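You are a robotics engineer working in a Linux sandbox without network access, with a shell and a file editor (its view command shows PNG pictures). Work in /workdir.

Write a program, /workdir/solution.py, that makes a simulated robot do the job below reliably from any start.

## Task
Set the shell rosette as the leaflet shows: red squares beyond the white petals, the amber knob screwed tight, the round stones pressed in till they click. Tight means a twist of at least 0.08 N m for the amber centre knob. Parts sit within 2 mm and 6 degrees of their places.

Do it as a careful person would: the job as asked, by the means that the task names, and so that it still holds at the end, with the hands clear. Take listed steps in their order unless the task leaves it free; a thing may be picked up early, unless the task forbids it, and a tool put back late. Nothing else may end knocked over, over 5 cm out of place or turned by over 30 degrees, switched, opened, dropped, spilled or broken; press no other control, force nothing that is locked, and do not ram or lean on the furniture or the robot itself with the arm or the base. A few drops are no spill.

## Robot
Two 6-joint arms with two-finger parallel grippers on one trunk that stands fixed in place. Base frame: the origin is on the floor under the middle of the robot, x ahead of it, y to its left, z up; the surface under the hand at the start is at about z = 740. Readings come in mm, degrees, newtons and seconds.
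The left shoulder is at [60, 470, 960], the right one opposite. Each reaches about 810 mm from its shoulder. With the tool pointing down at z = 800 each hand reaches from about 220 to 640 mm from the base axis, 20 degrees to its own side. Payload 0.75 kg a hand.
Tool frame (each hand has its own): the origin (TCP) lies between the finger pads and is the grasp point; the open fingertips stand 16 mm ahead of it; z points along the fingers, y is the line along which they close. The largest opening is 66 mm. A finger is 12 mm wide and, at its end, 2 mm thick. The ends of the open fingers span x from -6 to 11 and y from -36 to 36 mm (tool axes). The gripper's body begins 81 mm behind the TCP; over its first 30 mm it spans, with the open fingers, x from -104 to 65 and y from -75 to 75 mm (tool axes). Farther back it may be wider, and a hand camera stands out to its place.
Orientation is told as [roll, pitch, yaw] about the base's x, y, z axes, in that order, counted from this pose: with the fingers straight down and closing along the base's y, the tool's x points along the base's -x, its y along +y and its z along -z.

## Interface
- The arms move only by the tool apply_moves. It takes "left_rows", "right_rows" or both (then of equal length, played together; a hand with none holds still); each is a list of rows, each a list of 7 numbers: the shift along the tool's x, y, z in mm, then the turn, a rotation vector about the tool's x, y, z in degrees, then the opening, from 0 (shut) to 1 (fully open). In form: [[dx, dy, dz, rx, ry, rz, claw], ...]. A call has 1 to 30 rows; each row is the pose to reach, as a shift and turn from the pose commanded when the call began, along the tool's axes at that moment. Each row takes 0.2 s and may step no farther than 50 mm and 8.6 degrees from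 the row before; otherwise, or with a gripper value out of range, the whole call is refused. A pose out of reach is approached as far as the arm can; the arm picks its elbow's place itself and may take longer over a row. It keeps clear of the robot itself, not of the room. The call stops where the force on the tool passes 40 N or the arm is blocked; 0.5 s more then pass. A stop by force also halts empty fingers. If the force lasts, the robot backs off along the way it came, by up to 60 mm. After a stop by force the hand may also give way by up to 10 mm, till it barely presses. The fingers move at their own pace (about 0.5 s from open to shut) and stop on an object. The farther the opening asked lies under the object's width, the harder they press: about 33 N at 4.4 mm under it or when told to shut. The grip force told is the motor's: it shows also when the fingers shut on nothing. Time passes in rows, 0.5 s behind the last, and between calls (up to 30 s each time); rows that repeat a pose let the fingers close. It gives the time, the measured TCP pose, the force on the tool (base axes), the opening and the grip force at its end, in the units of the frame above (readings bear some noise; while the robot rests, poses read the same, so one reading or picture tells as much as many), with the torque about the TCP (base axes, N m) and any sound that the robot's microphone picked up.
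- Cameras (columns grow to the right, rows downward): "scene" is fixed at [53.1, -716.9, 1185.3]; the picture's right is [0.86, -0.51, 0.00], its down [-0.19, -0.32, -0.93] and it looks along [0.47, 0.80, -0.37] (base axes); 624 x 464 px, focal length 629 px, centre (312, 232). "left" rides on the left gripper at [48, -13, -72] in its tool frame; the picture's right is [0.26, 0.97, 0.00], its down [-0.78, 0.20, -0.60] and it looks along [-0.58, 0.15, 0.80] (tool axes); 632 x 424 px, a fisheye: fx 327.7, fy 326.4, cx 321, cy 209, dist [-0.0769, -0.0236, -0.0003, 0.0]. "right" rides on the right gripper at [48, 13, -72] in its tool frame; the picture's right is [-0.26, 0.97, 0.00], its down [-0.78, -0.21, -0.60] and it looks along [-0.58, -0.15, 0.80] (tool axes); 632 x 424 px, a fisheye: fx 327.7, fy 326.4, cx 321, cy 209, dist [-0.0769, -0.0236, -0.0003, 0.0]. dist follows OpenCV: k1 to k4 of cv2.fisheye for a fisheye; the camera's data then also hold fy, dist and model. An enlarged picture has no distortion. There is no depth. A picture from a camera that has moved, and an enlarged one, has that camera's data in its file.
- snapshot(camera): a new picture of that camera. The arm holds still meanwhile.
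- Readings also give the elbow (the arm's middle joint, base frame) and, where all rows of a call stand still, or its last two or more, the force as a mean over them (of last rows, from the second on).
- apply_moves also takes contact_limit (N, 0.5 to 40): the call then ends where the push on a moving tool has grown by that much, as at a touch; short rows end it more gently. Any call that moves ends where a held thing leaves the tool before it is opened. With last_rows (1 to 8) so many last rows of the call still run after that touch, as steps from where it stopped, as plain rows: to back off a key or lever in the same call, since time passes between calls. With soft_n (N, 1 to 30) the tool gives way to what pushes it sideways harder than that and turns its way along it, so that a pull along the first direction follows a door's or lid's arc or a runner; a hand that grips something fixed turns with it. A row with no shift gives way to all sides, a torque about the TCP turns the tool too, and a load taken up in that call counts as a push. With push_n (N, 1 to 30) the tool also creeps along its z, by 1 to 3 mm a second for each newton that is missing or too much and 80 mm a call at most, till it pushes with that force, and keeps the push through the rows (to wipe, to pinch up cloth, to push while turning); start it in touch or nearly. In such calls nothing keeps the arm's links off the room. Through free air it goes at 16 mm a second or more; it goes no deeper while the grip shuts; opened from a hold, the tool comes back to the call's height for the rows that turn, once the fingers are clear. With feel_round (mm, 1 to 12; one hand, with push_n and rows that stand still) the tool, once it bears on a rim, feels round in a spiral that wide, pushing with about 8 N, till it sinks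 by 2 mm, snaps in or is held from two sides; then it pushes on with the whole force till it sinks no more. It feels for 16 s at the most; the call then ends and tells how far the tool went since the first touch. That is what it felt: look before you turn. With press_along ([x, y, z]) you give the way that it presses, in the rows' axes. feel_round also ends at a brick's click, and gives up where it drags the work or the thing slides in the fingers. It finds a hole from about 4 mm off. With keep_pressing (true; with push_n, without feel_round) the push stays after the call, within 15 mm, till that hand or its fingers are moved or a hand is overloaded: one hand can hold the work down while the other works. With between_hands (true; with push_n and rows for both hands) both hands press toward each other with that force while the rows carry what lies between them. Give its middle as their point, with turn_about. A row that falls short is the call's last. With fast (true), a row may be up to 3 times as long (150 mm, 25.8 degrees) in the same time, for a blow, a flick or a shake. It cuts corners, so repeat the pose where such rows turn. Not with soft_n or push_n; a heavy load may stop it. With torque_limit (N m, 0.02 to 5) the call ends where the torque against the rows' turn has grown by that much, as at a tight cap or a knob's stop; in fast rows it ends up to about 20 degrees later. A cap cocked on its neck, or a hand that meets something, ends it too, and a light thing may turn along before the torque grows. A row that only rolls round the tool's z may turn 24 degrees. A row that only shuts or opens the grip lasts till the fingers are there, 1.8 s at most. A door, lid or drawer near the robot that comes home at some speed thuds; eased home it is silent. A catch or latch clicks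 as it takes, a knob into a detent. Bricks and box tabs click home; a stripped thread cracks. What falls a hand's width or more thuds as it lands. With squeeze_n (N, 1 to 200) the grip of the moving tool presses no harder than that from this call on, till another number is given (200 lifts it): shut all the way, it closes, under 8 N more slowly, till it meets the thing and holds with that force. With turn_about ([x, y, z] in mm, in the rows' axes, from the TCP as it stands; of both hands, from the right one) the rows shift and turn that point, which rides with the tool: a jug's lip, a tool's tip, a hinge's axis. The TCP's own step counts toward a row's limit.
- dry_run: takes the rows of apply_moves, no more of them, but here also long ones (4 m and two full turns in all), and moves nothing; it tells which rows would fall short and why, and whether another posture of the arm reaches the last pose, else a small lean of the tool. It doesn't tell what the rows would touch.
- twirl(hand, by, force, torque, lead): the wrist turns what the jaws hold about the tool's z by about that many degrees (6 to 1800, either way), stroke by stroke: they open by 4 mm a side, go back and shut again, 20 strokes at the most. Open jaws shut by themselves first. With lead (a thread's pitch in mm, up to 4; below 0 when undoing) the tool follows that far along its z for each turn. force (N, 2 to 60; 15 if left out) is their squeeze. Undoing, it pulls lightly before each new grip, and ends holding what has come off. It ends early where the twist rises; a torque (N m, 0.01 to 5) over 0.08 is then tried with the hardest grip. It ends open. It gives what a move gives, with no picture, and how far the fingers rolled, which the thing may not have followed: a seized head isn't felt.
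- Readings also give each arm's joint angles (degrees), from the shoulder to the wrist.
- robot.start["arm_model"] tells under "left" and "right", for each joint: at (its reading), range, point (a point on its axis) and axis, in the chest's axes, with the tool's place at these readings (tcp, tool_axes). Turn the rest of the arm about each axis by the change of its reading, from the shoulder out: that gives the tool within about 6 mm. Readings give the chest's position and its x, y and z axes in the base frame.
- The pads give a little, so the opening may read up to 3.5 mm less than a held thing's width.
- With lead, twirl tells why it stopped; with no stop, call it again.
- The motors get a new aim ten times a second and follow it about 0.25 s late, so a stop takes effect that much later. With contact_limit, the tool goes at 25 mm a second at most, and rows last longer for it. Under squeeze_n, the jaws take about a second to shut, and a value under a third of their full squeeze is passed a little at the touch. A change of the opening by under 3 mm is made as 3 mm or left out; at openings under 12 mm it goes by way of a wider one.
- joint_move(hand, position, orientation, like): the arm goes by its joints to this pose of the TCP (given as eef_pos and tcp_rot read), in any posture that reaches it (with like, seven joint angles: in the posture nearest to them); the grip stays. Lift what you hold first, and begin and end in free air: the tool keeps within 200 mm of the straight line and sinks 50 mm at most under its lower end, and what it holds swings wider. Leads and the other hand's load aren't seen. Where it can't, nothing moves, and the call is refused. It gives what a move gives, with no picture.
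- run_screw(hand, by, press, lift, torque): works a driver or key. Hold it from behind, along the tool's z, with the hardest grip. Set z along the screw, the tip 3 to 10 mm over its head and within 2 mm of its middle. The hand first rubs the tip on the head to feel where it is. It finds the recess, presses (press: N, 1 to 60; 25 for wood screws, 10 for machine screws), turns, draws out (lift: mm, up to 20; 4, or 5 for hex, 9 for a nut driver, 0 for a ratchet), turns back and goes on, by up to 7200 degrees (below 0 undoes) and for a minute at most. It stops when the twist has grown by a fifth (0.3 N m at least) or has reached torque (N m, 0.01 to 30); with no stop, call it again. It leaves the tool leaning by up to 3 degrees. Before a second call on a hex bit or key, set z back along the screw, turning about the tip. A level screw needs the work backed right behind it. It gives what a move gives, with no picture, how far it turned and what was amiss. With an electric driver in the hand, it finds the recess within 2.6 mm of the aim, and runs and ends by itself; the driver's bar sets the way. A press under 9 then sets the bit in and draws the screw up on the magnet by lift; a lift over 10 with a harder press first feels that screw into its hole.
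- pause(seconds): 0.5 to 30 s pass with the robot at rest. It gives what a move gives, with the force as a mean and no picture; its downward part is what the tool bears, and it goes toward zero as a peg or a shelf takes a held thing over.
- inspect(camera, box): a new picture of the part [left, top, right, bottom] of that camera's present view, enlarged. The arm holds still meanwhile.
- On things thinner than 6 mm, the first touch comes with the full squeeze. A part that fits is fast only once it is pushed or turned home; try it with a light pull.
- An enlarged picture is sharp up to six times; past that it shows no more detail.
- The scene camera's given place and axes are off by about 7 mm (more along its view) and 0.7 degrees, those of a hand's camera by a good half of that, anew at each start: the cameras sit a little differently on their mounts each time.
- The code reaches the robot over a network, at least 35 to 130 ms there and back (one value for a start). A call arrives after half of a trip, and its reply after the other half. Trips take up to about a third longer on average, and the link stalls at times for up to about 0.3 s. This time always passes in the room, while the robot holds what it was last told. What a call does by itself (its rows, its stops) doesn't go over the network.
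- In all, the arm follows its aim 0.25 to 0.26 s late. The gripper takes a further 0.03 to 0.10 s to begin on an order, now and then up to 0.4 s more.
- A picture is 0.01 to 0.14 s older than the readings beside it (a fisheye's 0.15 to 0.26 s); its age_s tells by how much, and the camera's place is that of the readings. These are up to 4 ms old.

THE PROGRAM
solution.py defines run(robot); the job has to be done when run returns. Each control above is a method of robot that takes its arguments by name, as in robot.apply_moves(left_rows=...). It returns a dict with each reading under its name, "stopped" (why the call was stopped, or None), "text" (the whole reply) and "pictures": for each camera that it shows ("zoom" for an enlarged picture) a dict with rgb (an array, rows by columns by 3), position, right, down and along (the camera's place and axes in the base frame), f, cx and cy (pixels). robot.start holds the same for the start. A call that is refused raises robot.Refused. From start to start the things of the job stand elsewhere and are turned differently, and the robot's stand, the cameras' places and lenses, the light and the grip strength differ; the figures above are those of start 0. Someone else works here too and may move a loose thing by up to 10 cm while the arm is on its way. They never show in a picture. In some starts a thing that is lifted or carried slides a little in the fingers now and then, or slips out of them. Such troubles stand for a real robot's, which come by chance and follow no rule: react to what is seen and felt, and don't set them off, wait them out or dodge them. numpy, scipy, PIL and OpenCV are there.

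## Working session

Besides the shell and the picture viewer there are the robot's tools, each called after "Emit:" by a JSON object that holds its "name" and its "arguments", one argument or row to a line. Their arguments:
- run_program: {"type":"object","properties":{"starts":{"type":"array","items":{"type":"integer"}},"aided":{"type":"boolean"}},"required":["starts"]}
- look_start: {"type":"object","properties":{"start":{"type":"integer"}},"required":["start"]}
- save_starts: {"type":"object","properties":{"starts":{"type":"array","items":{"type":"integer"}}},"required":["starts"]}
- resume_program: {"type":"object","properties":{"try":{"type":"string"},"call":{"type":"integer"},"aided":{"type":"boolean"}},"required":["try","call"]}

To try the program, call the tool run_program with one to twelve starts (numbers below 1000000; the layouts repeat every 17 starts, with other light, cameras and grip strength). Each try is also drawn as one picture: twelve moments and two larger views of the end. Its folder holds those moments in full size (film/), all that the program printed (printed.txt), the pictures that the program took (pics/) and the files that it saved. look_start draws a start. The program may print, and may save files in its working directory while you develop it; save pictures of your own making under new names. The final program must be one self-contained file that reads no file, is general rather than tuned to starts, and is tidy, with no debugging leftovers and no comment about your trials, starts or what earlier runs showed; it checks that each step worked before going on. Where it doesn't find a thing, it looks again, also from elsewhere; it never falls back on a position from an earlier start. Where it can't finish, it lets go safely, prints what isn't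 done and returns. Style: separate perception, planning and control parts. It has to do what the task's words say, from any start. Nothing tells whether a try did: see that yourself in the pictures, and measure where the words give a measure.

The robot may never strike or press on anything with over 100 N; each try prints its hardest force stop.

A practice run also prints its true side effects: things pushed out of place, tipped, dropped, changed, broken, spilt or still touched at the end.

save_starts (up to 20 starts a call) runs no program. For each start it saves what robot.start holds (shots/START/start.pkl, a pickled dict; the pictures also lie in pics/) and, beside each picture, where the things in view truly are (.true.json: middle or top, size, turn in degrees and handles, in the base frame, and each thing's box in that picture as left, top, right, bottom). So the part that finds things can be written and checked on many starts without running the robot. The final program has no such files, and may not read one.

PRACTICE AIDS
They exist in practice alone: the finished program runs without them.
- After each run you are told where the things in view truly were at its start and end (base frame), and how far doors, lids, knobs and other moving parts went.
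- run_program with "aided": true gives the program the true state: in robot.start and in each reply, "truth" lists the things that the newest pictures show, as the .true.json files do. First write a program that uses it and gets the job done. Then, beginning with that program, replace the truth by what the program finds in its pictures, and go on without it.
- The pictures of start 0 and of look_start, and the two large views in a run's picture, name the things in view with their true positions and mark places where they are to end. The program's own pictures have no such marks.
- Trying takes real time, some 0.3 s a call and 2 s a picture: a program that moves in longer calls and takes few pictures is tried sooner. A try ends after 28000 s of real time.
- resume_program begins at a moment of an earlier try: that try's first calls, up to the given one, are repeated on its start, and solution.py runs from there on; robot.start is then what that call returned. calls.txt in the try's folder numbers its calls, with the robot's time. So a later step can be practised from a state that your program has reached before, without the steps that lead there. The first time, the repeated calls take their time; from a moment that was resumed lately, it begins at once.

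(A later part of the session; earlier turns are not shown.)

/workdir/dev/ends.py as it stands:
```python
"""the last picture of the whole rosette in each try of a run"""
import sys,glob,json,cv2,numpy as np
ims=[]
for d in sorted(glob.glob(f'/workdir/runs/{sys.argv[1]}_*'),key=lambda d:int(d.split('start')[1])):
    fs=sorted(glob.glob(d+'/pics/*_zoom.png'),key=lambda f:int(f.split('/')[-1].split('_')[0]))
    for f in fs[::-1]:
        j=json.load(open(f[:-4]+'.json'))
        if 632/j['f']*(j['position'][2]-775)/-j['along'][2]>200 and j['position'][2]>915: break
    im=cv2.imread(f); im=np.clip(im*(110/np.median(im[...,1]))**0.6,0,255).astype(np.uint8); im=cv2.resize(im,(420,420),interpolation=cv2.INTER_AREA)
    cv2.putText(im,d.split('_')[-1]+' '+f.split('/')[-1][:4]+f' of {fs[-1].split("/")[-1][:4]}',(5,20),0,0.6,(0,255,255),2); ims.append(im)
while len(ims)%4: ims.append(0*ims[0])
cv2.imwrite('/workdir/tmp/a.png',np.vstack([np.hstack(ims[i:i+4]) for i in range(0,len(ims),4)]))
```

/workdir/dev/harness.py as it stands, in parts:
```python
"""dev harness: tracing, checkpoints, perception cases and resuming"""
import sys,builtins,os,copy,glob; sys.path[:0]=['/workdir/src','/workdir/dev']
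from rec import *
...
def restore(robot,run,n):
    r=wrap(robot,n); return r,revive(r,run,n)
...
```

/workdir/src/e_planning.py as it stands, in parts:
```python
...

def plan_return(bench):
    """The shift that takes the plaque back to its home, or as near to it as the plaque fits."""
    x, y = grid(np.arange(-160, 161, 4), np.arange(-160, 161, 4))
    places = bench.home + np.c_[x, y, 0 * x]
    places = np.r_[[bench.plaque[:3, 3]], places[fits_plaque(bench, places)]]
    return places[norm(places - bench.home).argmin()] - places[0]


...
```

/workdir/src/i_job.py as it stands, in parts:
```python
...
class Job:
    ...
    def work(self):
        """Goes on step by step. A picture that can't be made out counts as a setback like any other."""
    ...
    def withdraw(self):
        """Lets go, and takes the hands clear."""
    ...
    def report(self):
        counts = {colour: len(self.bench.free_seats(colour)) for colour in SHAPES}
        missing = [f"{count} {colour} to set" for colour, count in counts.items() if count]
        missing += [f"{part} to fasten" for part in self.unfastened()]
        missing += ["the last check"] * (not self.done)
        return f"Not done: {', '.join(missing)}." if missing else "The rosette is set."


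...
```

Emit:
{"name": "run_program", "arguments": {
  "starts": [134,143,144,145,146,147,148,149,150,151,152,153]
}}

```text
start 134: the program ran to its end; ended at 1715 s after 853 calls; force stops 0; side effects: none; picture: runs/048_start134/film.png
truly, at the start (base frame, mm): round plaque middle [500.0, -41.0, 764.0], turned -92.0 degrees; white shell petal middle [450.0, 293.0, 747.0], turned 0.0 degrees; red square stone middle [494.0, -266.0, 757.0], turned 40.0 degrees; pink shell petal middle [376.0, 118.0, 757.0], turned -22.0 degrees; blue square stone middle [408.0, -200.0, 757.0], turned -61.0 degrees; white shell petal middle [358.0, 237.0, 757.0], turned 44.0 degrees; red square stone middle [404.0, -250.0, 757.0], turned 34.0 degrees; pink shell petal middle [564.0, 155.0, 757.0], turned -150.0 degrees; blue square stone middle [532.0, -225.0, 757.0], turned -75.0 degrees; white shell petal middle [542.0, 243.0, 757.0], turned 159.0 degrees; red square stone middle [528.0, -327.0, 757.0], turned -133.0 degrees; pink shell petal middle [442.0, 114.0, 757.0], turned 31.0 degrees; blue square stone middle [497.0, -227.0, 757.0], turned 110.0 degrees; teal round stone middle [313.0, 135.0, 757.0], turned -89.0 degrees; teal round stone middle [299.0, 84.0, 757.0], turned -124.0 degrees; teal round stone middle [326.0, -8.0, 757.0], turned 90.0 degrees
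truly, at the end (base frame, mm): round plaque middle [501.0, -41.0, 764.0], turned -81.0 degrees; white shell petal middle [543.0, -34.0, 777.0], turned 9.0 degrees; red square stone middle [449.0, 22.0, 777.0], turned 84.0 degrees; pink shell petal middle [516.0, -1.0, 777.0], turned 69.0 degrees; blue square stone middle [420.0, -53.0, 777.0], turned -36.0 degrees; white shell petal middle [474.0, -8.0, 777.0], turned 130.0 degrees; red square stone middle [471.0, -117.0, 777.0], turned 24.0 degrees; pink shell petal middle [458.0, -48.0, 777.0], turned -171.0 degrees; blue square stone middle [530.0, 36.0, 777.0], turned -66.0 degrees; white shell petal middle [485.0, -81.0, 777.0], turned -112.0 degrees; red square stone middle [581.0, -28.0, 777.0], turned -36.0 degrees; pink shell petal middle [528.0, -74.0, 777.0], turned -51.0 degrees; blue square stone middle [552.0, -105.0, 777.0], turned 174.0 degrees; teal round stone middle [430.0, -14.0, 777.0], turned -92.0 degrees; teal round stone middle [489.0, 34.0, 777.0], turned -112.0 degrees; teal round stone middle [442.0, -89.0, 777.0], turned 121.0 degrees
The rosette is set.

start 143: the program ran to its end; ended at 1727 s after 875 calls; force stops 0; side effects: none; picture: runs/048_start143/film.png
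truly, at the start (base frame, mm): round plaque middle [537.0, 49.0, 764.0], turned -87.0 degrees; white shell petal middle [488.0, 292.0, 757.0], turned 67.0 degrees; red square stone middle [488.0, -203.0, 757.0], turned -33.0 degrees; pink shell petal middle [421.0, 183.0, 757.0], turned -121.0 degrees; blue square stone middle [426.0, -158.0, 757.0], turned -58.0 degrees; white shell petal middle [429.0, 324.0, 757.0], turned 175.0 degrees; red square stone middle [453.0, -264.0, 757.0], turned 74.0 degrees; pink shell petal middle [633.0, 211.0, 757.0], turned -69.0 degrees; blue square stone middle [618.0, -172.0, 757.0], turned -59.0 degrees; white shell petal middle [618.0, 347.0, 757.0], turned -122.0 degrees; red square stone middle [617.0, -253.0, 757.0], turned 80.0 degrees; pink shell petal middle [512.0, 190.0, 757.0], turned 163.0 degrees; blue square stone middle [564.0, -171.0, 757.0], turned 20.0 degrees; teal round stone middle [369.0, 140.0, 757.0], turned -135.0 degrees; teal round stone middle [320.0, 112.0, 747.0], turned 93.0 degrees; teal round stone middle [374.0, 96.0, 757.0], turned -87.0 degrees
truly, at the end (base frame, mm): round plaque middle [537.0, 46.0, 764.0], turned -90.0 degrees; white shell petal middle [515.0, 83.0, 777.0], turned 121.0 degrees; red square stone middle [496.0, -25.0, 777.0], turned -75.0 degrees; pink shell petal middle [494.0, 45.0, 777.0], turned -180.0 degrees; blue square stone middle [577.0, 117.0, 777.0], turned 105.0 degrees; white shell petal middle [516.0, 9.0, 777.0], turned -119.0 degrees; red square stone middle [495.0, 116.0, 777.0], turned 165.0 degrees; pink shell petal middle [558.0, 9.0, 777.0], turned -60.0 degrees; blue square stone middle [578.0, -25.0, 777.0], turned -15.0 degrees; white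 shell petal middle [579.0, 46.0, 777.0], turned 0.0 degrees; red square stone middle [618.0, 46.0, 777.0], turned 135.0 degrees; pink shell petal middle [558.0, 83.0, 777.0], turned 61.0 degrees; blue square stone middle [455.0, 45.0, 777.0], turned 45.0 degrees; teal round stone middle [471.0, 84.0, 777.0], turned -170.0 degrees; teal round stone middle [602.0, 84.0, 777.0], turned 59.0 degrees; teal round stone middle [471.0, 8.0, 777.0], turned -146.0 degrees
The rosette is set.

start 144: the program ran to its end; ended at 1845 s after 962 calls; force stops 0; side effects: none; picture: runs/048_start144/film.png
truly, at the start (base frame, mm): round plaque middle [526.0, 67.0, 764.0], turned -85.0 degrees; white shell petal middle [482.0, 367.0, 757.0], turned -73.0 degrees; red square stone middle [567.0, -198.0, 757.0], turned 70.0 degrees; pink shell petal middle [420.0, 238.0, 757.0], turned -5.0 degrees; blue square stone middle [419.0, -157.0, 757.0], turned 109.0 degrees; white shell petal middle [363.0, 296.0, 757.0], turned -172.0 degrees; red square stone middle [478.0, -170.0, 757.0], turned 7.0 degrees; pink shell petal middle [641.0, 249.0, 751.0], turned 97.0 degrees; blue square stone middle [610.0, -86.0, 757.0], turned 149.0 degrees; white shell petal middle [543.0, 409.0, 747.0], turned 0.0 degrees; red square stone middle [610.0, -201.0, 757.0], turned 133.0 degrees; pink shell petal middle [491.0, 267.0, 757.0], turned 6.0 degrees; blue square stone middle [523.0, -114.0, 757.0], turned -86.0 degrees; teal round stone middle [331.0, 240.0, 757.0], turned 78.0 degrees; teal round stone middle [322.0, 192.0, 757.0], turned -2.0 degrees; teal round stone middle [362.0, 108.0, 757.0], turned -85.0 degrees
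truly, at the end (base frame, mm): round plaque middle [538.0, 80.0, 764.0], turned -86.0 degrees; white shell petal middle [514.0, 115.0, 777.0], turned 124.0 degrees; red square stone middle [492.0, 148.0, 777.0], turned 79.0 degrees; pink shell petal middle [495.0, 77.0, 777.0], turned -176.0 degrees; blue square stone middle [584.0, 12.0, 777.0], turned 79.0 degrees; white shell petal middle [519.0, 42.0, 777.0], turned -116.0 degrees; red square stone middle [502.0, 6.0, 777.0], turned 19.0 degrees; pink shell petal middle [562.0, 44.0, 777.0], turned -56.0 degrees; blue square stone middle [574.0, 153.0, 777.0], turned 109.0 degrees; white shell petal middle [581.0, 83.0, 777.0], turned 3.0 degrees; red square stone middle [620.0, 85.0, 777.0], turned 139.0 degrees; pink shell petal middle [557.0, 119.0, 777.0], turned 64.0 degrees; blue square stone middle [457.0, 74.0, 777.0], turned 49.0 degrees; teal round stone middle [543.0, 4.0, 777.0], turned 4.0 degrees; teal round stone middle [475.0, 37.0, 777.0], turned 6.0 degrees; teal round stone middle [533.0, 156.0, 777.0], turned -110.0 degrees
Setback: the teal round stone isn't where it was seen.
The rosette is set.

start 145: the program ran to its end; ended at 1734 s after 874 calls; force stops 0; side effects: none; picture: runs/048_start145/film.png
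truly, at the start (base frame, mm): round plaque middle [487.0, 22.0, 764.0], turned -89.0 degrees; white shell petal middle [414.0, 357.0, 747.0], turned 15.0 degrees; red square stone middle [507.0, -184.0, 757.0], turned 124.0 degrees; pink shell petal middle [395.0, 201.0, 757.0], turned -9.0 degrees; blue square stone middle [365.0, -114.0, 757.0], turned 50.0 degrees; white shell petal middle [357.0, 260.0, 757.0], turned 31.0 degrees; red square stone middle [387.0, -167.0, 757.0], turned 172.0 degrees; pink shell petal middle [545.0, 202.0, 757.0], turned -1.0 degrees; blue square stone middle [567.0, -123.0, 757.0], turned 35.0 degrees; white shell petal middle [578.0, 269.0, 757.0], turned 124.0 degrees; red square stone middle [572.0, -259.0, 757.0], turned 164.0 degrees; pink shell petal middle [468.0, 183.0, 757.0], turned 142.0 degrees; blue square stone middle [504.0, -137.0, 757.0], turned 127.0 degrees; teal round stone middle [287.0, 172.0, 757.0], turned 143.0 degrees; teal round stone middle [320.0, 98.0, 757.0], turned 83.0 degrees; teal round stone middle [277.0, 35.0, 752.0], turned 31.0 degrees
truly, at the end (base frame, mm): round plaque middle [489.0, 22.0, 764.0], turned -92.0 degrees; white shell petal middle [531.0, 20.0, 777.0], turned -2.0 degrees; red square stone middle [450.0, 94.0, 777.0], turned 163.0 degrees; pink shell petal middle [511.0, 58.0, 777.0], turned 59.0 degrees; blue square stone middle [532.0, 91.0, 777.0], turned -167.0 degrees; white shell petal middle [468.0, 60.0, 777.0], turned 118.0 degrees; red square stone middle [445.0, -47.0, 777.0], turned 103.0 degrees; pink shell petal middle [509.0, -16.0, 777.0], turned -62.0 degrees; blue square stone middle [527.0, -51.0, 777.0], turned 73.0 degrees; white shell petal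 middle [466.0, -14.0, 777.0], turned -122.0 degrees; red square stone middle [570.0, 18.0, 777.0], turned -137.0 degrees; pink shell petal middle [446.0, 23.0, 777.0], turned 178.0 degrees; blue square stone middle [407.0, 24.0, 777.0], turned 133.0 degrees; teal round stone middle [421.0, -14.0, 777.0], turned 130.0 degrees; teal round stone middle [424.0, 62.0, 777.0], turned 60.0 degrees; teal round stone middle [486.0, -54.0, 777.0], turned -165.0 degrees
The rosette is set.

start 146: the program ran to its end; ended at 1624 s after 841 calls; force stops 0; side effects: none; picture: runs/048_start146/film.png
truly, at the start (base frame, mm): round plaque middle [480.0, 77.0, 764.0], turned -90.0 degrees; white shell petal middle [455.0, 327.0, 757.0], turned -37.0 degrees; red square stone middle [476.0, -230.0, 757.0], turned -25.0 degrees; pink shell petal middle [394.0, 236.0, 757.0], turned -80.0 degrees; blue square stone middle [358.0, -97.0, 757.0], turned -94.0 degrees; white shell petal middle [389.0, 371.0, 757.0], turned 155.0 degrees; red square stone middle [414.0, -192.0, 757.0], turned -58.0 degrees; pink shell petal middle [558.0, 293.0, 757.0], turned -171.0 degrees; blue square stone middle [572.0, -62.0, 757.0], turned 45.0 degrees; white shell petal middle [531.0, 369.0, 757.0], turned -70.0 degrees; red square stone middle [583.0, -159.0, 757.0], turned 142.0 degrees; pink shell petal middle [465.0, 257.0, 757.0], turned 175.0 degrees; blue square stone middle [438.0, -61.0, 757.0], turned -65.0 degrees; teal round stone middle [326.0, 280.0, 757.0], turned 99.0 degrees; teal round stone middle [266.0, 192.0, 747.0], turned -17.0 degrees; teal round stone middle [286.0, 123.0, 757.0], turned 176.0 degrees
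truly, at the end (base frame, mm): round plaque middle [480.0, 79.0, 764.0], turned -91.0 degrees; white shell petal middle [458.0, 43.0, 777.0], turned -121.0 degrees; red square stone middle [439.0, 150.0, 777.0], turned -16.0 degrees; pink shell petal middle [502.0, 116.0, 777.0], turned 60.0 degrees; blue square stone middle [522.0, 149.0, 777.0], turned 14.0 degrees; white shell petal middle [523.0, 79.0, 777.0], turned -1.0 degrees; red square stone middle [439.0, 9.0, 777.0], turned -76.0 degrees; pink shell petal middle [501.0, 42.0, 777.0], turned -60.0 degrees; blue square stone middle [520.0, 8.0, 777.0], turned 74.0 degrees; white shell petal middle [459.0, 116.0, 777.0], turned 119.0 degrees; red square stone middle [562.0, 78.0, 777.0], turned 134.0 degrees; pink shell petal middle [437.0, 80.0, 777.0], turned 179.0 degrees; blue square stone middle [399.0, 80.0, 777.0], turned -46.0 degrees; teal round stone middle [414.0, 42.0, 777.0], turned 92.0 degrees; teal round stone middle [479.0, 3.0, 777.0], turned -64.0 degrees; teal round stone middle [481.0, 155.0, 777.0], turned -163.0 degrees
The rosette is set.

start 147: the program ran to its end; ended at 1662 s after 856 calls; force stops 0; side effects: none; picture: runs/048_start147/film.png
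truly, at the start (base frame, mm): round plaque middle [491.0, 80.0, 764.0], turned -6.0 degrees; white shell petal middle [424.0, 439.0, 755.0], turned 77.0 degrees; red square stone middle [438.0, -168.0, 757.0], turned 95.0 degrees; pink shell petal middle [381.0, 276.0, 757.0], turned -138.0 degrees; blue square stone middle [382.0, -58.0, 757.0], turned -106.0 degrees; white shell petal middle [382.0, 350.0, 757.0], turned 24.0 degrees; red square stone middle [367.0, -172.0, 757.0], turned 109.0 degrees; pink shell petal middle [513.0, 298.0, 757.0], turned -74.0 degrees; blue square stone middle [522.0, -61.0, 757.0], turned -78.0 degrees; white shell petal middle [483.0, 410.0, 757.0], turned 4.0 degrees; red square stone middle [556.0, -133.0, 757.0], turned -30.0 degrees; pink shell petal middle [461.0, 272.0, 757.0], turned -76.0 degrees; blue square stone middle [411.0, -103.0, 757.0], turned 58.0 degrees; teal round stone middle [321.0, 294.0, 757.0], turned -91.0 degrees; teal round stone middle [284.0, 240.0, 757.0], turned 73.0 degrees; teal round stone middle [318.0, 180.0, 757.0], turned -91.0 degrees
truly, at the end (base frame, mm): round plaque middle [485.0, 74.0, 764.0], turned -4.0 degrees; white shell petal middle [482.0, 31.0, 777.0], turned -94.0 degrees; red square stone middle [479.0, -8.0, 777.0], turned 131.0 degrees; pink shell petal middle [489.0, 116.0, 777.0], turned 86.0 degrees; blue square stone middle [553.0, 27.0, 777.0], turned -169.0 degrees; white shell petal middle [450.0, 98.0, 777.0], turned 146.0 degrees; red square stone middle [417.0, 120.0, 777.0], turned -169.0 degrees; pink shell petal middle [521.0, 50.0, 777.0], turned -34.0 degrees; blue square stone middle [412.0, 39.0, 777.0], turned -19.0 degrees; white shell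 petal middle [524.0, 92.0, 777.0], turned 26.0 degrees; red square stone middle [559.0, 109.0, 777.0], turned -19.0 degrees; pink shell petal middle [447.0, 56.0, 777.0], turned -155.0 degrees; blue square stone middle [491.0, 155.0, 777.0], turned -49.0 degrees; teal round stone middle [442.0, 11.0, 777.0], turned -108.0 degrees; teal round stone middle [518.0, 5.0, 777.0], turned -154.0 degrees; teal round stone middle [409.0, 80.0, 777.0], turned -94.0 degrees
The rosette is set.

start 148: the program ran to its end; ended at 1967 s after 1017 calls; force stops 0; side effects: none; picture: runs/048_start148/film.png
truly, at the start (base frame, mm): round plaque middle [580.0, -23.0, 764.0], turned -90.0 degrees; white shell petal middle [510.0, 286.0, 757.0], turned -62.0 degrees; red square stone middle [529.0, -249.0, 757.0], turned 49.0 degrees; pink shell petal middle [475.0, 159.0, 757.0], turned -135.0 degrees; blue square stone middle [490.0, -203.0, 757.0], turned -105.0 degrees; white shell petal middle [476.0, 225.0, 757.0], turned -20.0 degrees; red square stone middle [490.0, -268.0, 757.0], turned -98.0 degrees; pink shell petal middle [624.0, 170.0, 757.0], turned 82.0 degrees; blue square stone middle [660.0, -191.0, 757.0], turned 52.0 degrees; white shell petal middle [632.0, 284.0, 757.0], turned 64.0 degrees; red square stone middle [678.0, -275.0, 757.0], turned 155.0 degrees; pink shell petal middle [556.0, 209.0, 757.0], turned -50.0 degrees; blue square stone middle [587.0, -218.0, 757.0], turned -79.0 degrees; teal round stone middle [367.0, 189.0, 747.0], turned 174.0 degrees; teal round stone middle [390.0, 106.0, 757.0], turned 0.0 degrees; teal round stone middle [412.0, 52.0, 757.0], turned -64.0 degrees
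truly, at the end (base frame, mm): round plaque middle [580.0, -20.0, 764.0], turned -91.0 degrees; white shell petal middle [623.0, -20.0, 777.0], turned -1.0 degrees; red square stone middle [537.0, -90.0, 777.0], turned 14.0 degrees; pink shell petal middle [601.0, -57.0, 777.0], turned -61.0 degrees; blue square stone middle [619.0, -92.0, 777.0], turned -106.0 degrees; white shell petal middle [558.0, -56.0, 777.0], turned -121.0 degrees; red square stone middle [540.0, 52.0, 777.0], turned -16.0 degrees; pink shell petal middle [537.0, -18.0, 777.0], turned 179.0 degrees; blue square stone middle [622.0, 50.0, 777.0], turned 14.0 degrees; white shell petal middle [559.0, 18.0, 777.0], turned 119.0 degrees; red square stone middle [661.0, -21.0, 777.0], turned -136.0 degrees; pink shell petal middle [602.0, 17.0, 777.0], turned 59.0 degrees; blue square stone middle [498.0, -18.0, 777.0], turned -46.0 degrees; teal round stone middle [515.0, 20.0, 777.0], turned 121.0 degrees; teal round stone middle [513.0, -56.0, 777.0], turned -1.0 degrees; teal round stone middle [581.0, 56.0, 777.0], turned -29.0 degrees
The rosette is set.

start 149: the program ran to its end; ended at 1728 s after 886 calls; force stops 0; side effects: none; picture: runs/048_start149/film.png
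truly, at the start (base frame, mm): round plaque middle [480.0, 27.0, 764.0], turned -90.0 degrees; white shell petal middle [465.0, 282.0, 757.0], turned 5.0 degrees; red square stone middle [460.0, -218.0, 757.0], turned -84.0 degrees; pink shell petal middle [412.0, 182.0, 757.0], turned 114.0 degrees; blue square stone middle [407.0, -139.0, 757.0], turned 32.0 degrees; white shell petal middle [436.0, 352.0, 753.0], turned 88.0 degrees; red square stone middle [424.0, -234.0, 757.0], turned -108.0 degrees; pink shell petal middle [579.0, 186.0, 757.0], turned -149.0 degrees; blue square stone middle [581.0, -153.0, 757.0], turned -75.0 degrees; white shell petal middle [615.0, 318.0, 753.0], turned -23.0 degrees; red square stone middle [568.0, -224.0, 757.0], turned 176.0 degrees; pink shell petal middle [465.0, 207.0, 757.0], turned 175.0 degrees; blue square stone middle [531.0, -117.0, 757.0], turned -31.0 degrees; teal round stone middle [305.0, 206.0, 757.0], turned 0.0 degrees; teal round stone middle [290.0, 157.0, 757.0], turned 84.0 degrees; teal round stone middle [285.0, 97.0, 757.0], turned -55.0 degrees
truly, at the end (base frame, mm): round plaque middle [481.0, 25.0, 764.0], turned -89.0 degrees; white shell petal middle [461.0, -13.0, 777.0], turned -119.0 degrees; red square stone middle [442.0, -47.0, 777.0], turned -74.0 degrees; pink shell petal middle [438.0, 24.0, 777.0], turned -179.0 degrees; blue square stone middle [523.0, -46.0, 777.0], turned 76.0 degrees; white shell petal middle [459.0, 62.0, 777.0], turned 122.0 degrees; red square stone middle [438.0, 95.0, 777.0], turned -104.0 degrees; pink shell petal middle [503.0, -12.0, 777.0], turned -59.0 degrees; blue square stone middle [520.0, 97.0, 777.0], turned -74.0 degrees; white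 shell petal middle [524.0, 26.0, 777.0], turned 1.0 degrees; red square stone middle [563.0, 26.0, 777.0], turned -134.0 degrees; pink shell petal middle [501.0, 63.0, 777.0], turned 61.0 degrees; blue square stone middle [399.0, 23.0, 777.0], turned -44.0 degrees; teal round stone middle [483.0, -51.0, 777.0], turned 50.0 degrees; teal round stone middle [546.0, 64.0, 777.0], turned 95.0 degrees; teal round stone middle [479.0, 101.0, 777.0], turned -36.0 degrees
Setback: the teal round stone doesn't sit in its setting.
Setback: the teal round stone doesn't lie as it was seen.
The rosette is set.

start 150: the program ran to its end; ended at 1802 s after 942 calls; force stops 0; side effects: none; picture: runs/048_start150/film.png
truly, at the start (base frame, mm): round plaque middle [530.0, 77.0, 764.0], turned -90.0 degrees; white shell petal middle [516.0, 356.0, 757.0], turned 76.0 degrees; red square stone middle [510.0, -168.0, 757.0], turned -84.0 degrees; pink shell petal middle [440.0, 257.0, 757.0], turned -10.0 degrees; blue square stone middle [403.0, -81.0, 757.0], turned 116.0 degrees; white shell petal middle [440.0, 332.0, 757.0], turned 10.0 degrees; red square stone middle [460.0, -198.0, 757.0], turned 117.0 degrees; pink shell petal middle [659.0, 247.0, 754.0], turned -38.0 degrees; blue square stone middle [623.0, -93.0, 757.0], turned -134.0 degrees; white shell petal middle [603.0, 309.0, 757.0], turned -39.0 degrees; red square stone middle [628.0, -255.0, 749.0], turned 37.0 degrees; pink shell petal middle [515.0, 257.0, 757.0], turned 175.0 degrees; blue square stone middle [561.0, -146.0, 757.0], turned 174.0 degrees; teal round stone middle [352.0, 272.0, 757.0], turned 26.0 degrees; teal round stone middle [351.0, 206.0, 757.0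], turned 15.0 degrees; teal round stone middle [346.0, 148.0, 757.0], turned 24.0 degrees
truly, at the end (base frame, mm): round plaque middle [534.0, 78.0, 764.0], turned -89.0 degrees; white shell petal middle [576.0, 79.0, 777.0], turned 1.0 degrees; red square stone middle [494.0, 7.0, 777.0], turned -74.0 degrees; pink shell petal middle [554.0, 116.0, 777.0], turned 61.0 degrees; blue square stone middle [576.0, 8.0, 777.0], turned 166.0 degrees; white shell petal middle [512.0, 115.0, 777.0], turned 121.0 degrees; red square stone middle [491.0, 148.0, 777.0], turned 166.0 degrees; pink shell petal middle [556.0, 42.0, 777.0], turned -59.0 degrees; blue square stone middle [573.0, 150.0, 777.0], turned -164.0 degrees; white shell petal middle [513.0, 41.0, 777.0], turned -119.0 degrees; red square stone middle [616.0, 79.0, 777.0], turned -134.0 degrees; pink shell petal middle [491.0, 77.0, 777.0], turned -178.0 degrees; blue square stone middle [452.0, 76.0, 777.0], turned -134.0 degrees; teal round stone middle [535.0, 2.0, 777.0], turned 88.0 degrees; teal round stone middle [469.0, 39.0, 777.0], turned 19.0 degrees; teal round stone middle [532.0, 154.0, 777.0], turned 49.0 degrees
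The rosette is set.

start 151: the program ran to its end; ended at 1688 s after 855 calls; force stops 0; side effects: none; picture: runs/048_start151/film.png
truly, at the start (base frame, mm): round plaque middle [500.0, -41.0, 764.0], turned -92.0 degrees; white shell petal middle [450.0, 293.0, 747.0], turned 0.0 degrees; red square stone middle [494.0, -266.0, 757.0], turned 40.0 degrees; pink shell petal middle [376.0, 118.0, 757.0], turned -22.0 degrees; blue square stone middle [408.0, -200.0, 757.0], turned -61.0 degrees; white shell petal middle [358.0, 237.0, 757.0], turned 44.0 degrees; red square stone middle [404.0, -250.0, 757.0], turned 34.0 degrees; pink shell petal middle [564.0, 155.0, 757.0], turned -150.0 degrees; blue square stone middle [532.0, -225.0, 757.0], turned -75.0 degrees; white shell petal middle [542.0, 243.0, 757.0], turned 159.0 degrees; red square stone middle [528.0, -327.0, 757.0], turned -133.0 degrees; pink shell petal middle [442.0, 114.0, 757.0], turned 31.0 degrees; blue square stone middle [497.0, -227.0, 757.0], turned 110.0 degrees; teal round stone middle [313.0, 135.0, 757.0], turned -89.0 degrees; teal round stone middle [299.0, 84.0, 757.0], turned -124.0 degrees; teal round stone middle [326.0, -8.0, 757.0], turned 90.0 degrees
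truly, at the end (base frame, mm): round plaque middle [500.0, -40.0, 764.0], turned -93.0 degrees; white shell petal middle [543.0, -41.0, 777.0], turned -3.0 degrees; red square stone middle [463.0, 33.0, 777.0], turned 72.0 degrees; pink shell petal middle [523.0, -3.0, 777.0], turned 57.0 degrees; blue square stone middle [419.0, -36.0, 777.0], turned -48.0 degrees; white shell petal middle [481.0, -2.0, 777.0], turned 117.0 degrees; red square stone middle [456.0, -108.0, 777.0], turned 12.0 degrees; pink shell petal middle [458.0, -37.0, 777.0], turned 177.0 degrees; blue square stone middle [544.0, 30.0, 777.0], turned -78.0 degrees; white shell petal middle [477.0, -75.0, 777.0], turned -123.0 degrees; red square stone middle [582.0, -44.0, 777.0], turned -138.0 degrees; pink shell petal middle [520.0, -78.0, 777.0], turned -63.0 degrees; blue square stone middle [538.0, -113.0, 777.0], turned 162.0 degrees; teal round stone middle [436.0, 1.0, 777.0], turned -108.0 degrees; teal round stone middle [504.0, 36.0, 777.0], turned -157.0 degrees; teal round stone middle [433.0, -75.0, 777.0], turned 107.0 degrees
Setback: the pink petal isn't where it was seen.
The rosette is set.

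start 152: the program ran to its end; ended at 1851 s after 963 calls; force stops 0; side effects: none; picture: runs/048_start152/film.png
truly, at the start (base frame, mm): round plaque middle [531.0, -8.0, 764.0], turned -90.0 degrees; white shell petal middle [517.0, 247.0, 757.0], turned 5.0 degrees; red square stone middle [562.0, -346.0, 747.0], turned 4.0 degrees; pink shell petal middle [442.0, 172.0, 757.0], turned -10.0 degrees; blue square stone middle [474.0, -221.0, 757.0], turned -115.0 degrees; white shell petal middle [438.0, 274.0, 757.0], turned 113.0 degrees; red square stone middle [413.0, -275.0, 757.0], turned 159.0 degrees; pink shell petal middle [632.0, 146.0, 757.0], turned -4.0 degrees; blue square stone middle [587.0, -168.0, 757.0], turned 120.0 degrees; white shell petal middle [583.0, 191.0, 757.0], turned -149.0 degrees; red square stone middle [587.0, -279.0, 757.0], turned -115.0 degrees; pink shell petal middle [517.0, 172.0, 757.0], turned 175.0 degrees; blue square stone middle [502.0, -179.0, 757.0], turned -87.0 degrees; teal round stone middle [372.0, 163.0, 757.0], turned -90.0 degrees; teal round stone middle [391.0, 114.0, 757.0], turned -19.0 degrees; teal round stone middle [386.0, 58.0, 757.0], turned -28.0 degrees
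truly, at the end (base frame, mm): round plaque middle [527.0, -4.0, 764.0], turned -97.0 degrees; white shell petal middle [501.0, -38.0, 777.0], turned -127.0 degrees; red square stone middle [608.0, -14.0, 777.0], turned 38.0 degrees; pink shell petal middle [552.0, 30.0, 777.0], turned 53.0 degrees; blue square stone middle [559.0, -80.0, 777.0], turned -112.0 degrees; white shell petal middle [569.0, -9.0, 777.0], turned -6.0 degrees; red square stone middle [478.0, -70.0, 777.0], turned 98.0 degrees; pink shell petal middle [544.0, -43.0, 777.0], turned -67.0 degrees; blue square stone middle [576.0, 62.0, 777.0], turned 98.0 degrees; white shell petal middle [510.0, 35.0, 777.0], turned 113.0 degrees; red square stone middle [494.0, 71.0, 777.0], turned -22.0 degrees; pink shell petal middle [485.0, 1.0, 777.0], turned 174.0 degrees; blue square stone middle [446.0, 5.0, 777.0], turned -52.0 degrees; teal round stone middle [466.0, 41.0, 777.0], turned 30.0 degrees; teal round stone middle [536.0, 71.0, 777.0], turned 25.0 degrees; teal round stone middle [597.0, 26.0, 777.0], turned -41.0 degrees
Setback: the teal round stone isn't where it was seen.
Setback: the teal round stone doesn't sit in its setting.
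The rosette is set.

start 153: the program ran to its end; ended at 1807 s after 928 calls; force stops 0; side effects: none; picture: runs/048_start153/film.png
truly, at the start (base frame, mm): round plaque middle [480.0, 35.0, 764.0], turned -91.0 degrees; white shell petal middle [447.0, 304.0, 757.0], turned 28.0 degrees; red square stone middle [499.0, -203.0, 757.0], turned 156.0 degrees; pink shell petal middle [375.0, 183.0, 757.0], turned 178.0 degrees; blue square stone middle [390.0, -97.0, 757.0], turned -70.0 degrees; white shell petal middle [358.0, 278.0, 757.0], turned -176.0 degrees; red square stone middle [383.0, -266.0, 757.0], turned -121.0 degrees; pink shell petal middle [551.0, 190.0, 757.0], turned -59.0 degrees; blue square stone middle [553.0, -134.0, 757.0], turned -77.0 degrees; white shell petal middle [581.0, 249.0, 757.0], turned 47.0 degrees; red square stone middle [516.0, -313.0, 747.0], turned -7.0 degrees; pink shell petal middle [435.0, 211.0, 757.0], turned -24.0 degrees; blue square stone middle [462.0, -116.0, 757.0], turned 70.0 degrees; teal round stone middle [324.0, 237.0, 757.0], turned -94.0 degrees; teal round stone middle [321.0, 150.0, 757.0], turned -91.0 degrees; teal round stone middle [289.0, 108.0, 757.0], turned 10.0 degrees
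truly, at the end (base frame, mm): round plaque middle [480.0, 33.0, 764.0], turned -90.0 degrees; white shell petal middle [523.0, 33.0, 777.0], turned 1.0 degrees; red square stone middle [440.0, -39.0, 777.0], turned 106.0 degrees; pink shell petal middle [438.0, 33.0, 777.0], turned -180.0 degrees; blue square stone middle [520.0, 104.0, 777.0], turned 106.0 degrees; white shell petal middle [459.0, -4.0, 777.0], turned -120.0 degrees; red square stone middle [438.0, 103.0, 777.0], turned -15.0 degrees; pink shell petal middle [502.0, -4.0, 777.0], turned -59.0 degrees; blue square stone middle [522.0, -38.0, 777.0], turned -14.0 degrees; white shell petal middle [458.0, 70.0, 777.0], turned 120.0 degrees; red square stone middle [562.0, 33.0, 777.0], turned 45.0 degrees; pink shell petal middle [501.0, 70.0, 777.0], turned 61.0 degrees; blue square stone middle [398.0, 31.0, 777.0], turned 135.0 degrees; teal round stone middle [415.0, -6.0, 777.0], turned -105.0 degrees; teal round stone middle [414.0, 70.0, 777.0], turned -88.0 degrees; teal round stone middle [480.0, 109.0, 777.0], turned 31.0 degrees
The rosette is set.
```

```bash
cd /workdir && python3 dev/ends.py 048 && python3 - <<'E'
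import glob,cv2,numpy as np
ims=[]
for d in sorted(glob.glob('/workdir/runs/048_*')):
    fs=sorted(glob.glob(d+'/film/*'))
    a,b=[cv2.cvtColor(cv2.imread(f),cv2.COLOR_BGR2GRAY) for f in (fs[0],fs[-1])]
    im=np.dstack([a,a,b])[:,50:590]
    im=cv2.resize(np.clip(im*1.4,0,255).astype(np.uint8),(405,300),interpolation=cv2.INTER_AREA)
    cv2.putText(im,d[-3:],(5,20),0,0.7,(0,255,255),2); ims.append(im)
cv2.imwrite('/workdir/tmp/b.png',np.vstack([np.hstack(ims[i:i+4]) for i in range(0,12,4)]))
E
ls runs/045_start117/ck | sort -n | tail -5; tail -25 runs/045_start117/trace.txt; grep -l "resume=" dev/*.py | head -3
```

```text
823.pkl
832.pkl
850.pkl
863.pkl
880.pkl
 859 settled 2 [0.3 -1.0 0.0] 0.80
 860 touch [0.8 -1.0 0.3] 3.20 TRUE z 777 tilt 0
 861 press 5 [0.9 -0.7 -0.2] 11.50 TRUE z 777 tilt 0
 863 ==== drag [117.8 -34.1 0.0] right 15.00
 868 plaque [0.3 -0.2 -0.4 -0.1 -0.0 0.2]
 869 settled 0 [0.3 -1.3 0.0] -0.96
 871 settled 2 [-0.1 0.4 0.0] -0.31
 872 shut 26.90 28 [0.1 -0.0 -0.5]
 875 dragged [2.5 0.1 -1.3] 26.90 [-1.5 -0.1 -1.8]
 880 plaque [-0.5 -1.4 -0.1 -0.0 0.1 -3.4]
 882 found plaque [-1.1 -1.9 0.0 0.0 0.0 0.2]
 884 plaque [1.2 2.2 0.0 0.1 0.1 -0.3]
 884 seat blue [-0.4 0.6 0.3 -0.1 -0.9 0.3] 0.75 TRUE z 777 tilt 0
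 884 seat red [0.0 0.6 -0.2 -0.4 0.0 0.1] 0.60 TRUE z 777 tilt 0
 884 seat pink [-0.1 0.0 -0.1 -0.1 -0.3 0.4] 0.45 TRUE z 777 tilt 0
 884 seat pink [0.2 0.9 0.4 -0.1 1.3 -4.1] 0.58 TRUE z 777 tilt 0
 884 seat white [0.8 -0.3 0.4 0.4 0.8 -1.9] 0.76 TRUE z 777 tilt 0
 884 seat red [-0.0 0.5 0.1 -0.3 0.5 0.5] 0.72 TRUE z 777 tilt 0
 884 seat white [-0.2 0.3 -0.3 -0.2 0.5 0.5] 0.84 TRUE z 777 tilt 0
 884 seat white [0.6 0.4 0.7 -0.9 0.5 3.1] 0.55 TRUE z 777 tilt 0
 884 seat pink [0.7 0.4 1.4 -0.1 0.9 -0.6] 0.49 TRUE z 777 tilt 0
 884 seat red [-0.4 -0.5 -0.1 0.5 -0.1 -0.4] 0.76 TRUE z 777 tilt 0
 886 plaque [0.8 0.1 0.3 0.2 -0.2 -0.1]
 886 seat blue [-0.5 -0.3 0.1 0.6 -0.1 0.7] 0.83 TRUE z 777 tilt 0
 886 seat blue [-0.4 0.4 0.1 -0.3 -0.3 -0.3] 0.87 TRUE z 777 tilt 0
dev/harness.py
```

View /workdir/tmp/a.png

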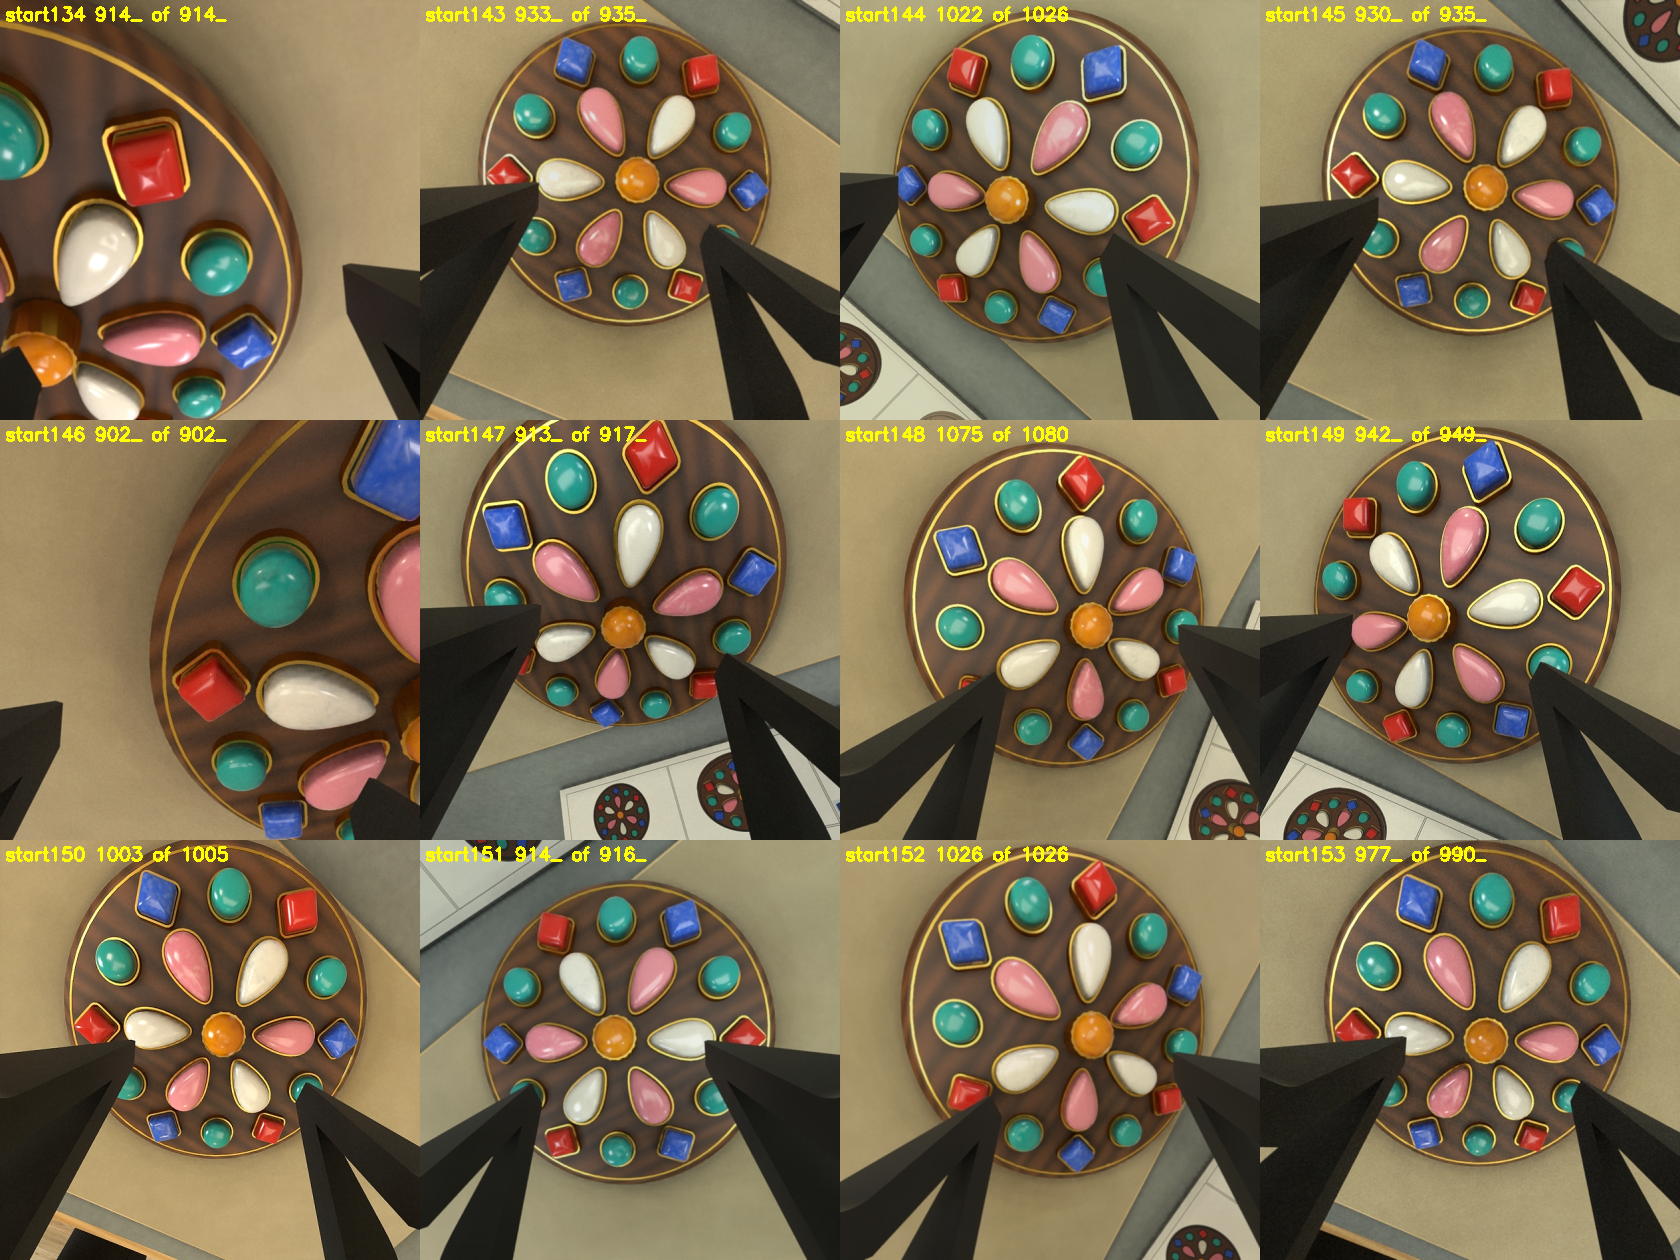

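View /workdir/tmp/b.png

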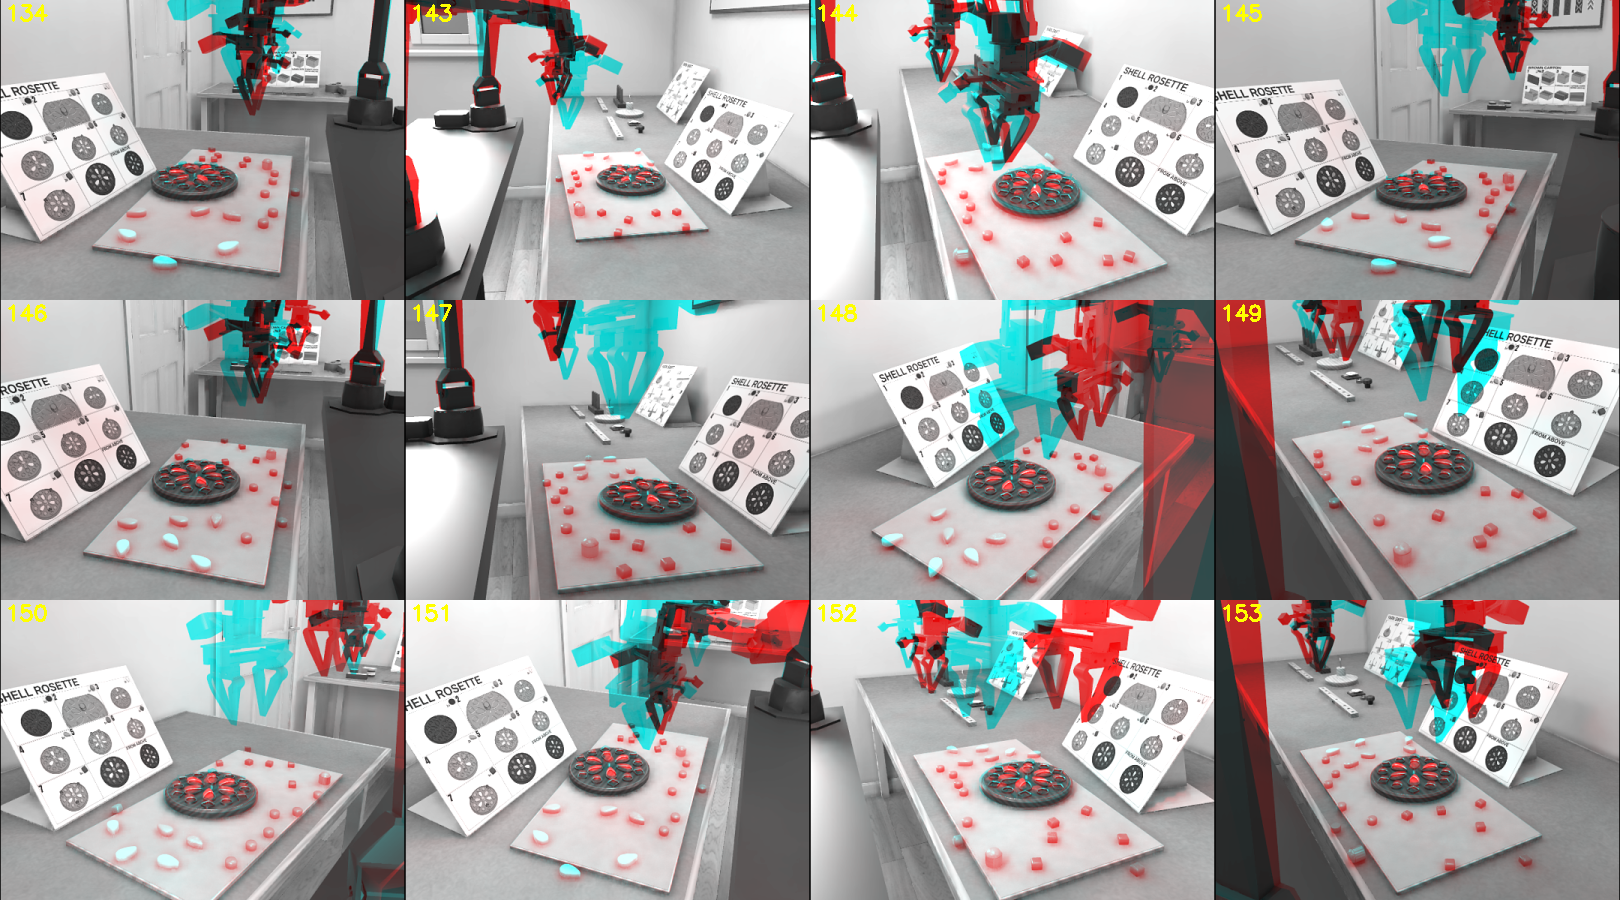

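```bash
cd /workdir && cat > solution.py <<'E'
import sys; sys.path[:0]=['/workdir/src','/workdir/dev']
from harness import *
def run(robot):
    r,job=restore(robot,'045_start117',863)
    job.bench.home=job.bench.home+[69,-49,0]
    print('home',job.bench.home,'goal',job.bench.plaque[:3,3]+M['plan_return'](job.bench))
    job.work(); job.withdraw(); print(job.report())
E
sed -n 860,866p runs/045_start117/calls.txt
```

```text
860 1681.8 s apply_moves
861 1683.2 s apply_moves
862 1685.1 s apply_moves
863 1687.1 s apply_moves
864 1694.0 s apply_moves
865 1696.7 s apply_moves
866 1703.3 s apply_moves
```

Emit:
{"name": "resume_program", "arguments": {
  "try": "045_start117",
  "call": 863,
  "aided": true
}}

```text
start 117: the program ran to its end; ended at 1753 s after 26 calls; force stops 0; side effects: none; picture: runs/049_start117/film.png
truly, at the start (base frame, mm): round plaque middle [500.0, -41.0, 764.0], turned -92.0 degrees; white shell petal middle [450.0, 293.0, 747.0], turned 0.0 degrees; red square stone middle [494.0, -266.0, 757.0], turned 40.0 degrees; pink shell petal middle [376.0, 118.0, 757.0], turned -22.0 degrees; blue square stone middle [408.0, -200.0, 757.0], turned -61.0 degrees; white shell petal middle [358.0, 237.0, 757.0], turned 44.0 degrees; red square stone middle [404.0, -250.0, 757.0], turned 34.0 degrees; pink shell petal middle [564.0, 155.0, 757.0], turned -150.0 degrees; blue square stone middle [532.0, -225.0, 757.0], turned -75.0 degrees; white shell petal middle [542.0, 243.0, 757.0], turned 159.0 degrees; red square stone middle [528.0, -327.0, 757.0], turned -133.0 degrees; pink shell petal middle [442.0, 114.0, 757.0], turned 31.0 degrees; blue square stone middle [497.0, -227.0, 757.0], turned 110.0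 degrees; teal round stone middle [313.0, 135.0, 757.0], turned -89.0 degrees; teal round stone middle [299.0, 84.0, 757.0], turned -124.0 degrees; teal round stone middle [326.0, -8.0, 757.0], turned 90.0 degrees
truly, at the end (base frame, mm): round plaque middle [508.0, -71.0, 764.0], turned -94.0 degrees; white shell petal middle [551.0, -74.0, 777.0], turned -4.0 degrees; red square stone middle [471.0, 2.0, 777.0], turned 71.0 degrees; pink shell petal middle [532.0, -36.0, 777.0], turned 57.0 degrees; blue square stone middle [426.0, -65.0, 777.0], turned -49.0 degrees; white shell petal middle [489.0, -33.0, 777.0], turned 117.0 degrees; red square stone middle [462.0, -139.0, 777.0], turned 11.0 degrees; pink shell petal middle [466.0, -68.0, 777.0], turned 176.0 degrees; blue square stone middle [553.0, -3.0, 777.0], turned -169.0 degrees; white shell petal middle [485.0, -106.0, 777.0], turned -124.0 degrees; red square stone middle [590.0, -76.0, 777.0], turned -139.0 degrees; pink shell petal middle [527.0, -109.0, 777.0], turned -63.0 degrees; blue square stone middle [544.0, -145.0, 777.0], turned 161.0 degrees; teal round stone middle [445.0, -29.0, 777.0], turned -106.0 degrees; teal round stone middle [513.0, 5.0, 777.0], turned -130.0 degrees; teal round stone middle [440.0, -105.0, 777.0], turned 101.0 degrees
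home [571.9 -89.9 775. ] goal [507.9 -69.9 775. ]
The rosette is set.
```

```bash
cd /workdir && cp tmp/built_048.py solution.py && md5sum solution.py && ls -d runs/049*
```

```text
539310a857b7814765af364638762afe  solution.py
runs/049_start117
```

```bash
cd /workdir && md5sum solution.py tmp/built_048.py runs/048_start143/solution.py && ls runs | tail -3
```

```text
539310a857b7814765af364638762afe  solution.py
539310a857b7814765af364638762afe  tmp/built_048.py
539310a857b7814765af364638762afe  runs/048_start143/solution.py
048_start152
048_start153
049_start117
```

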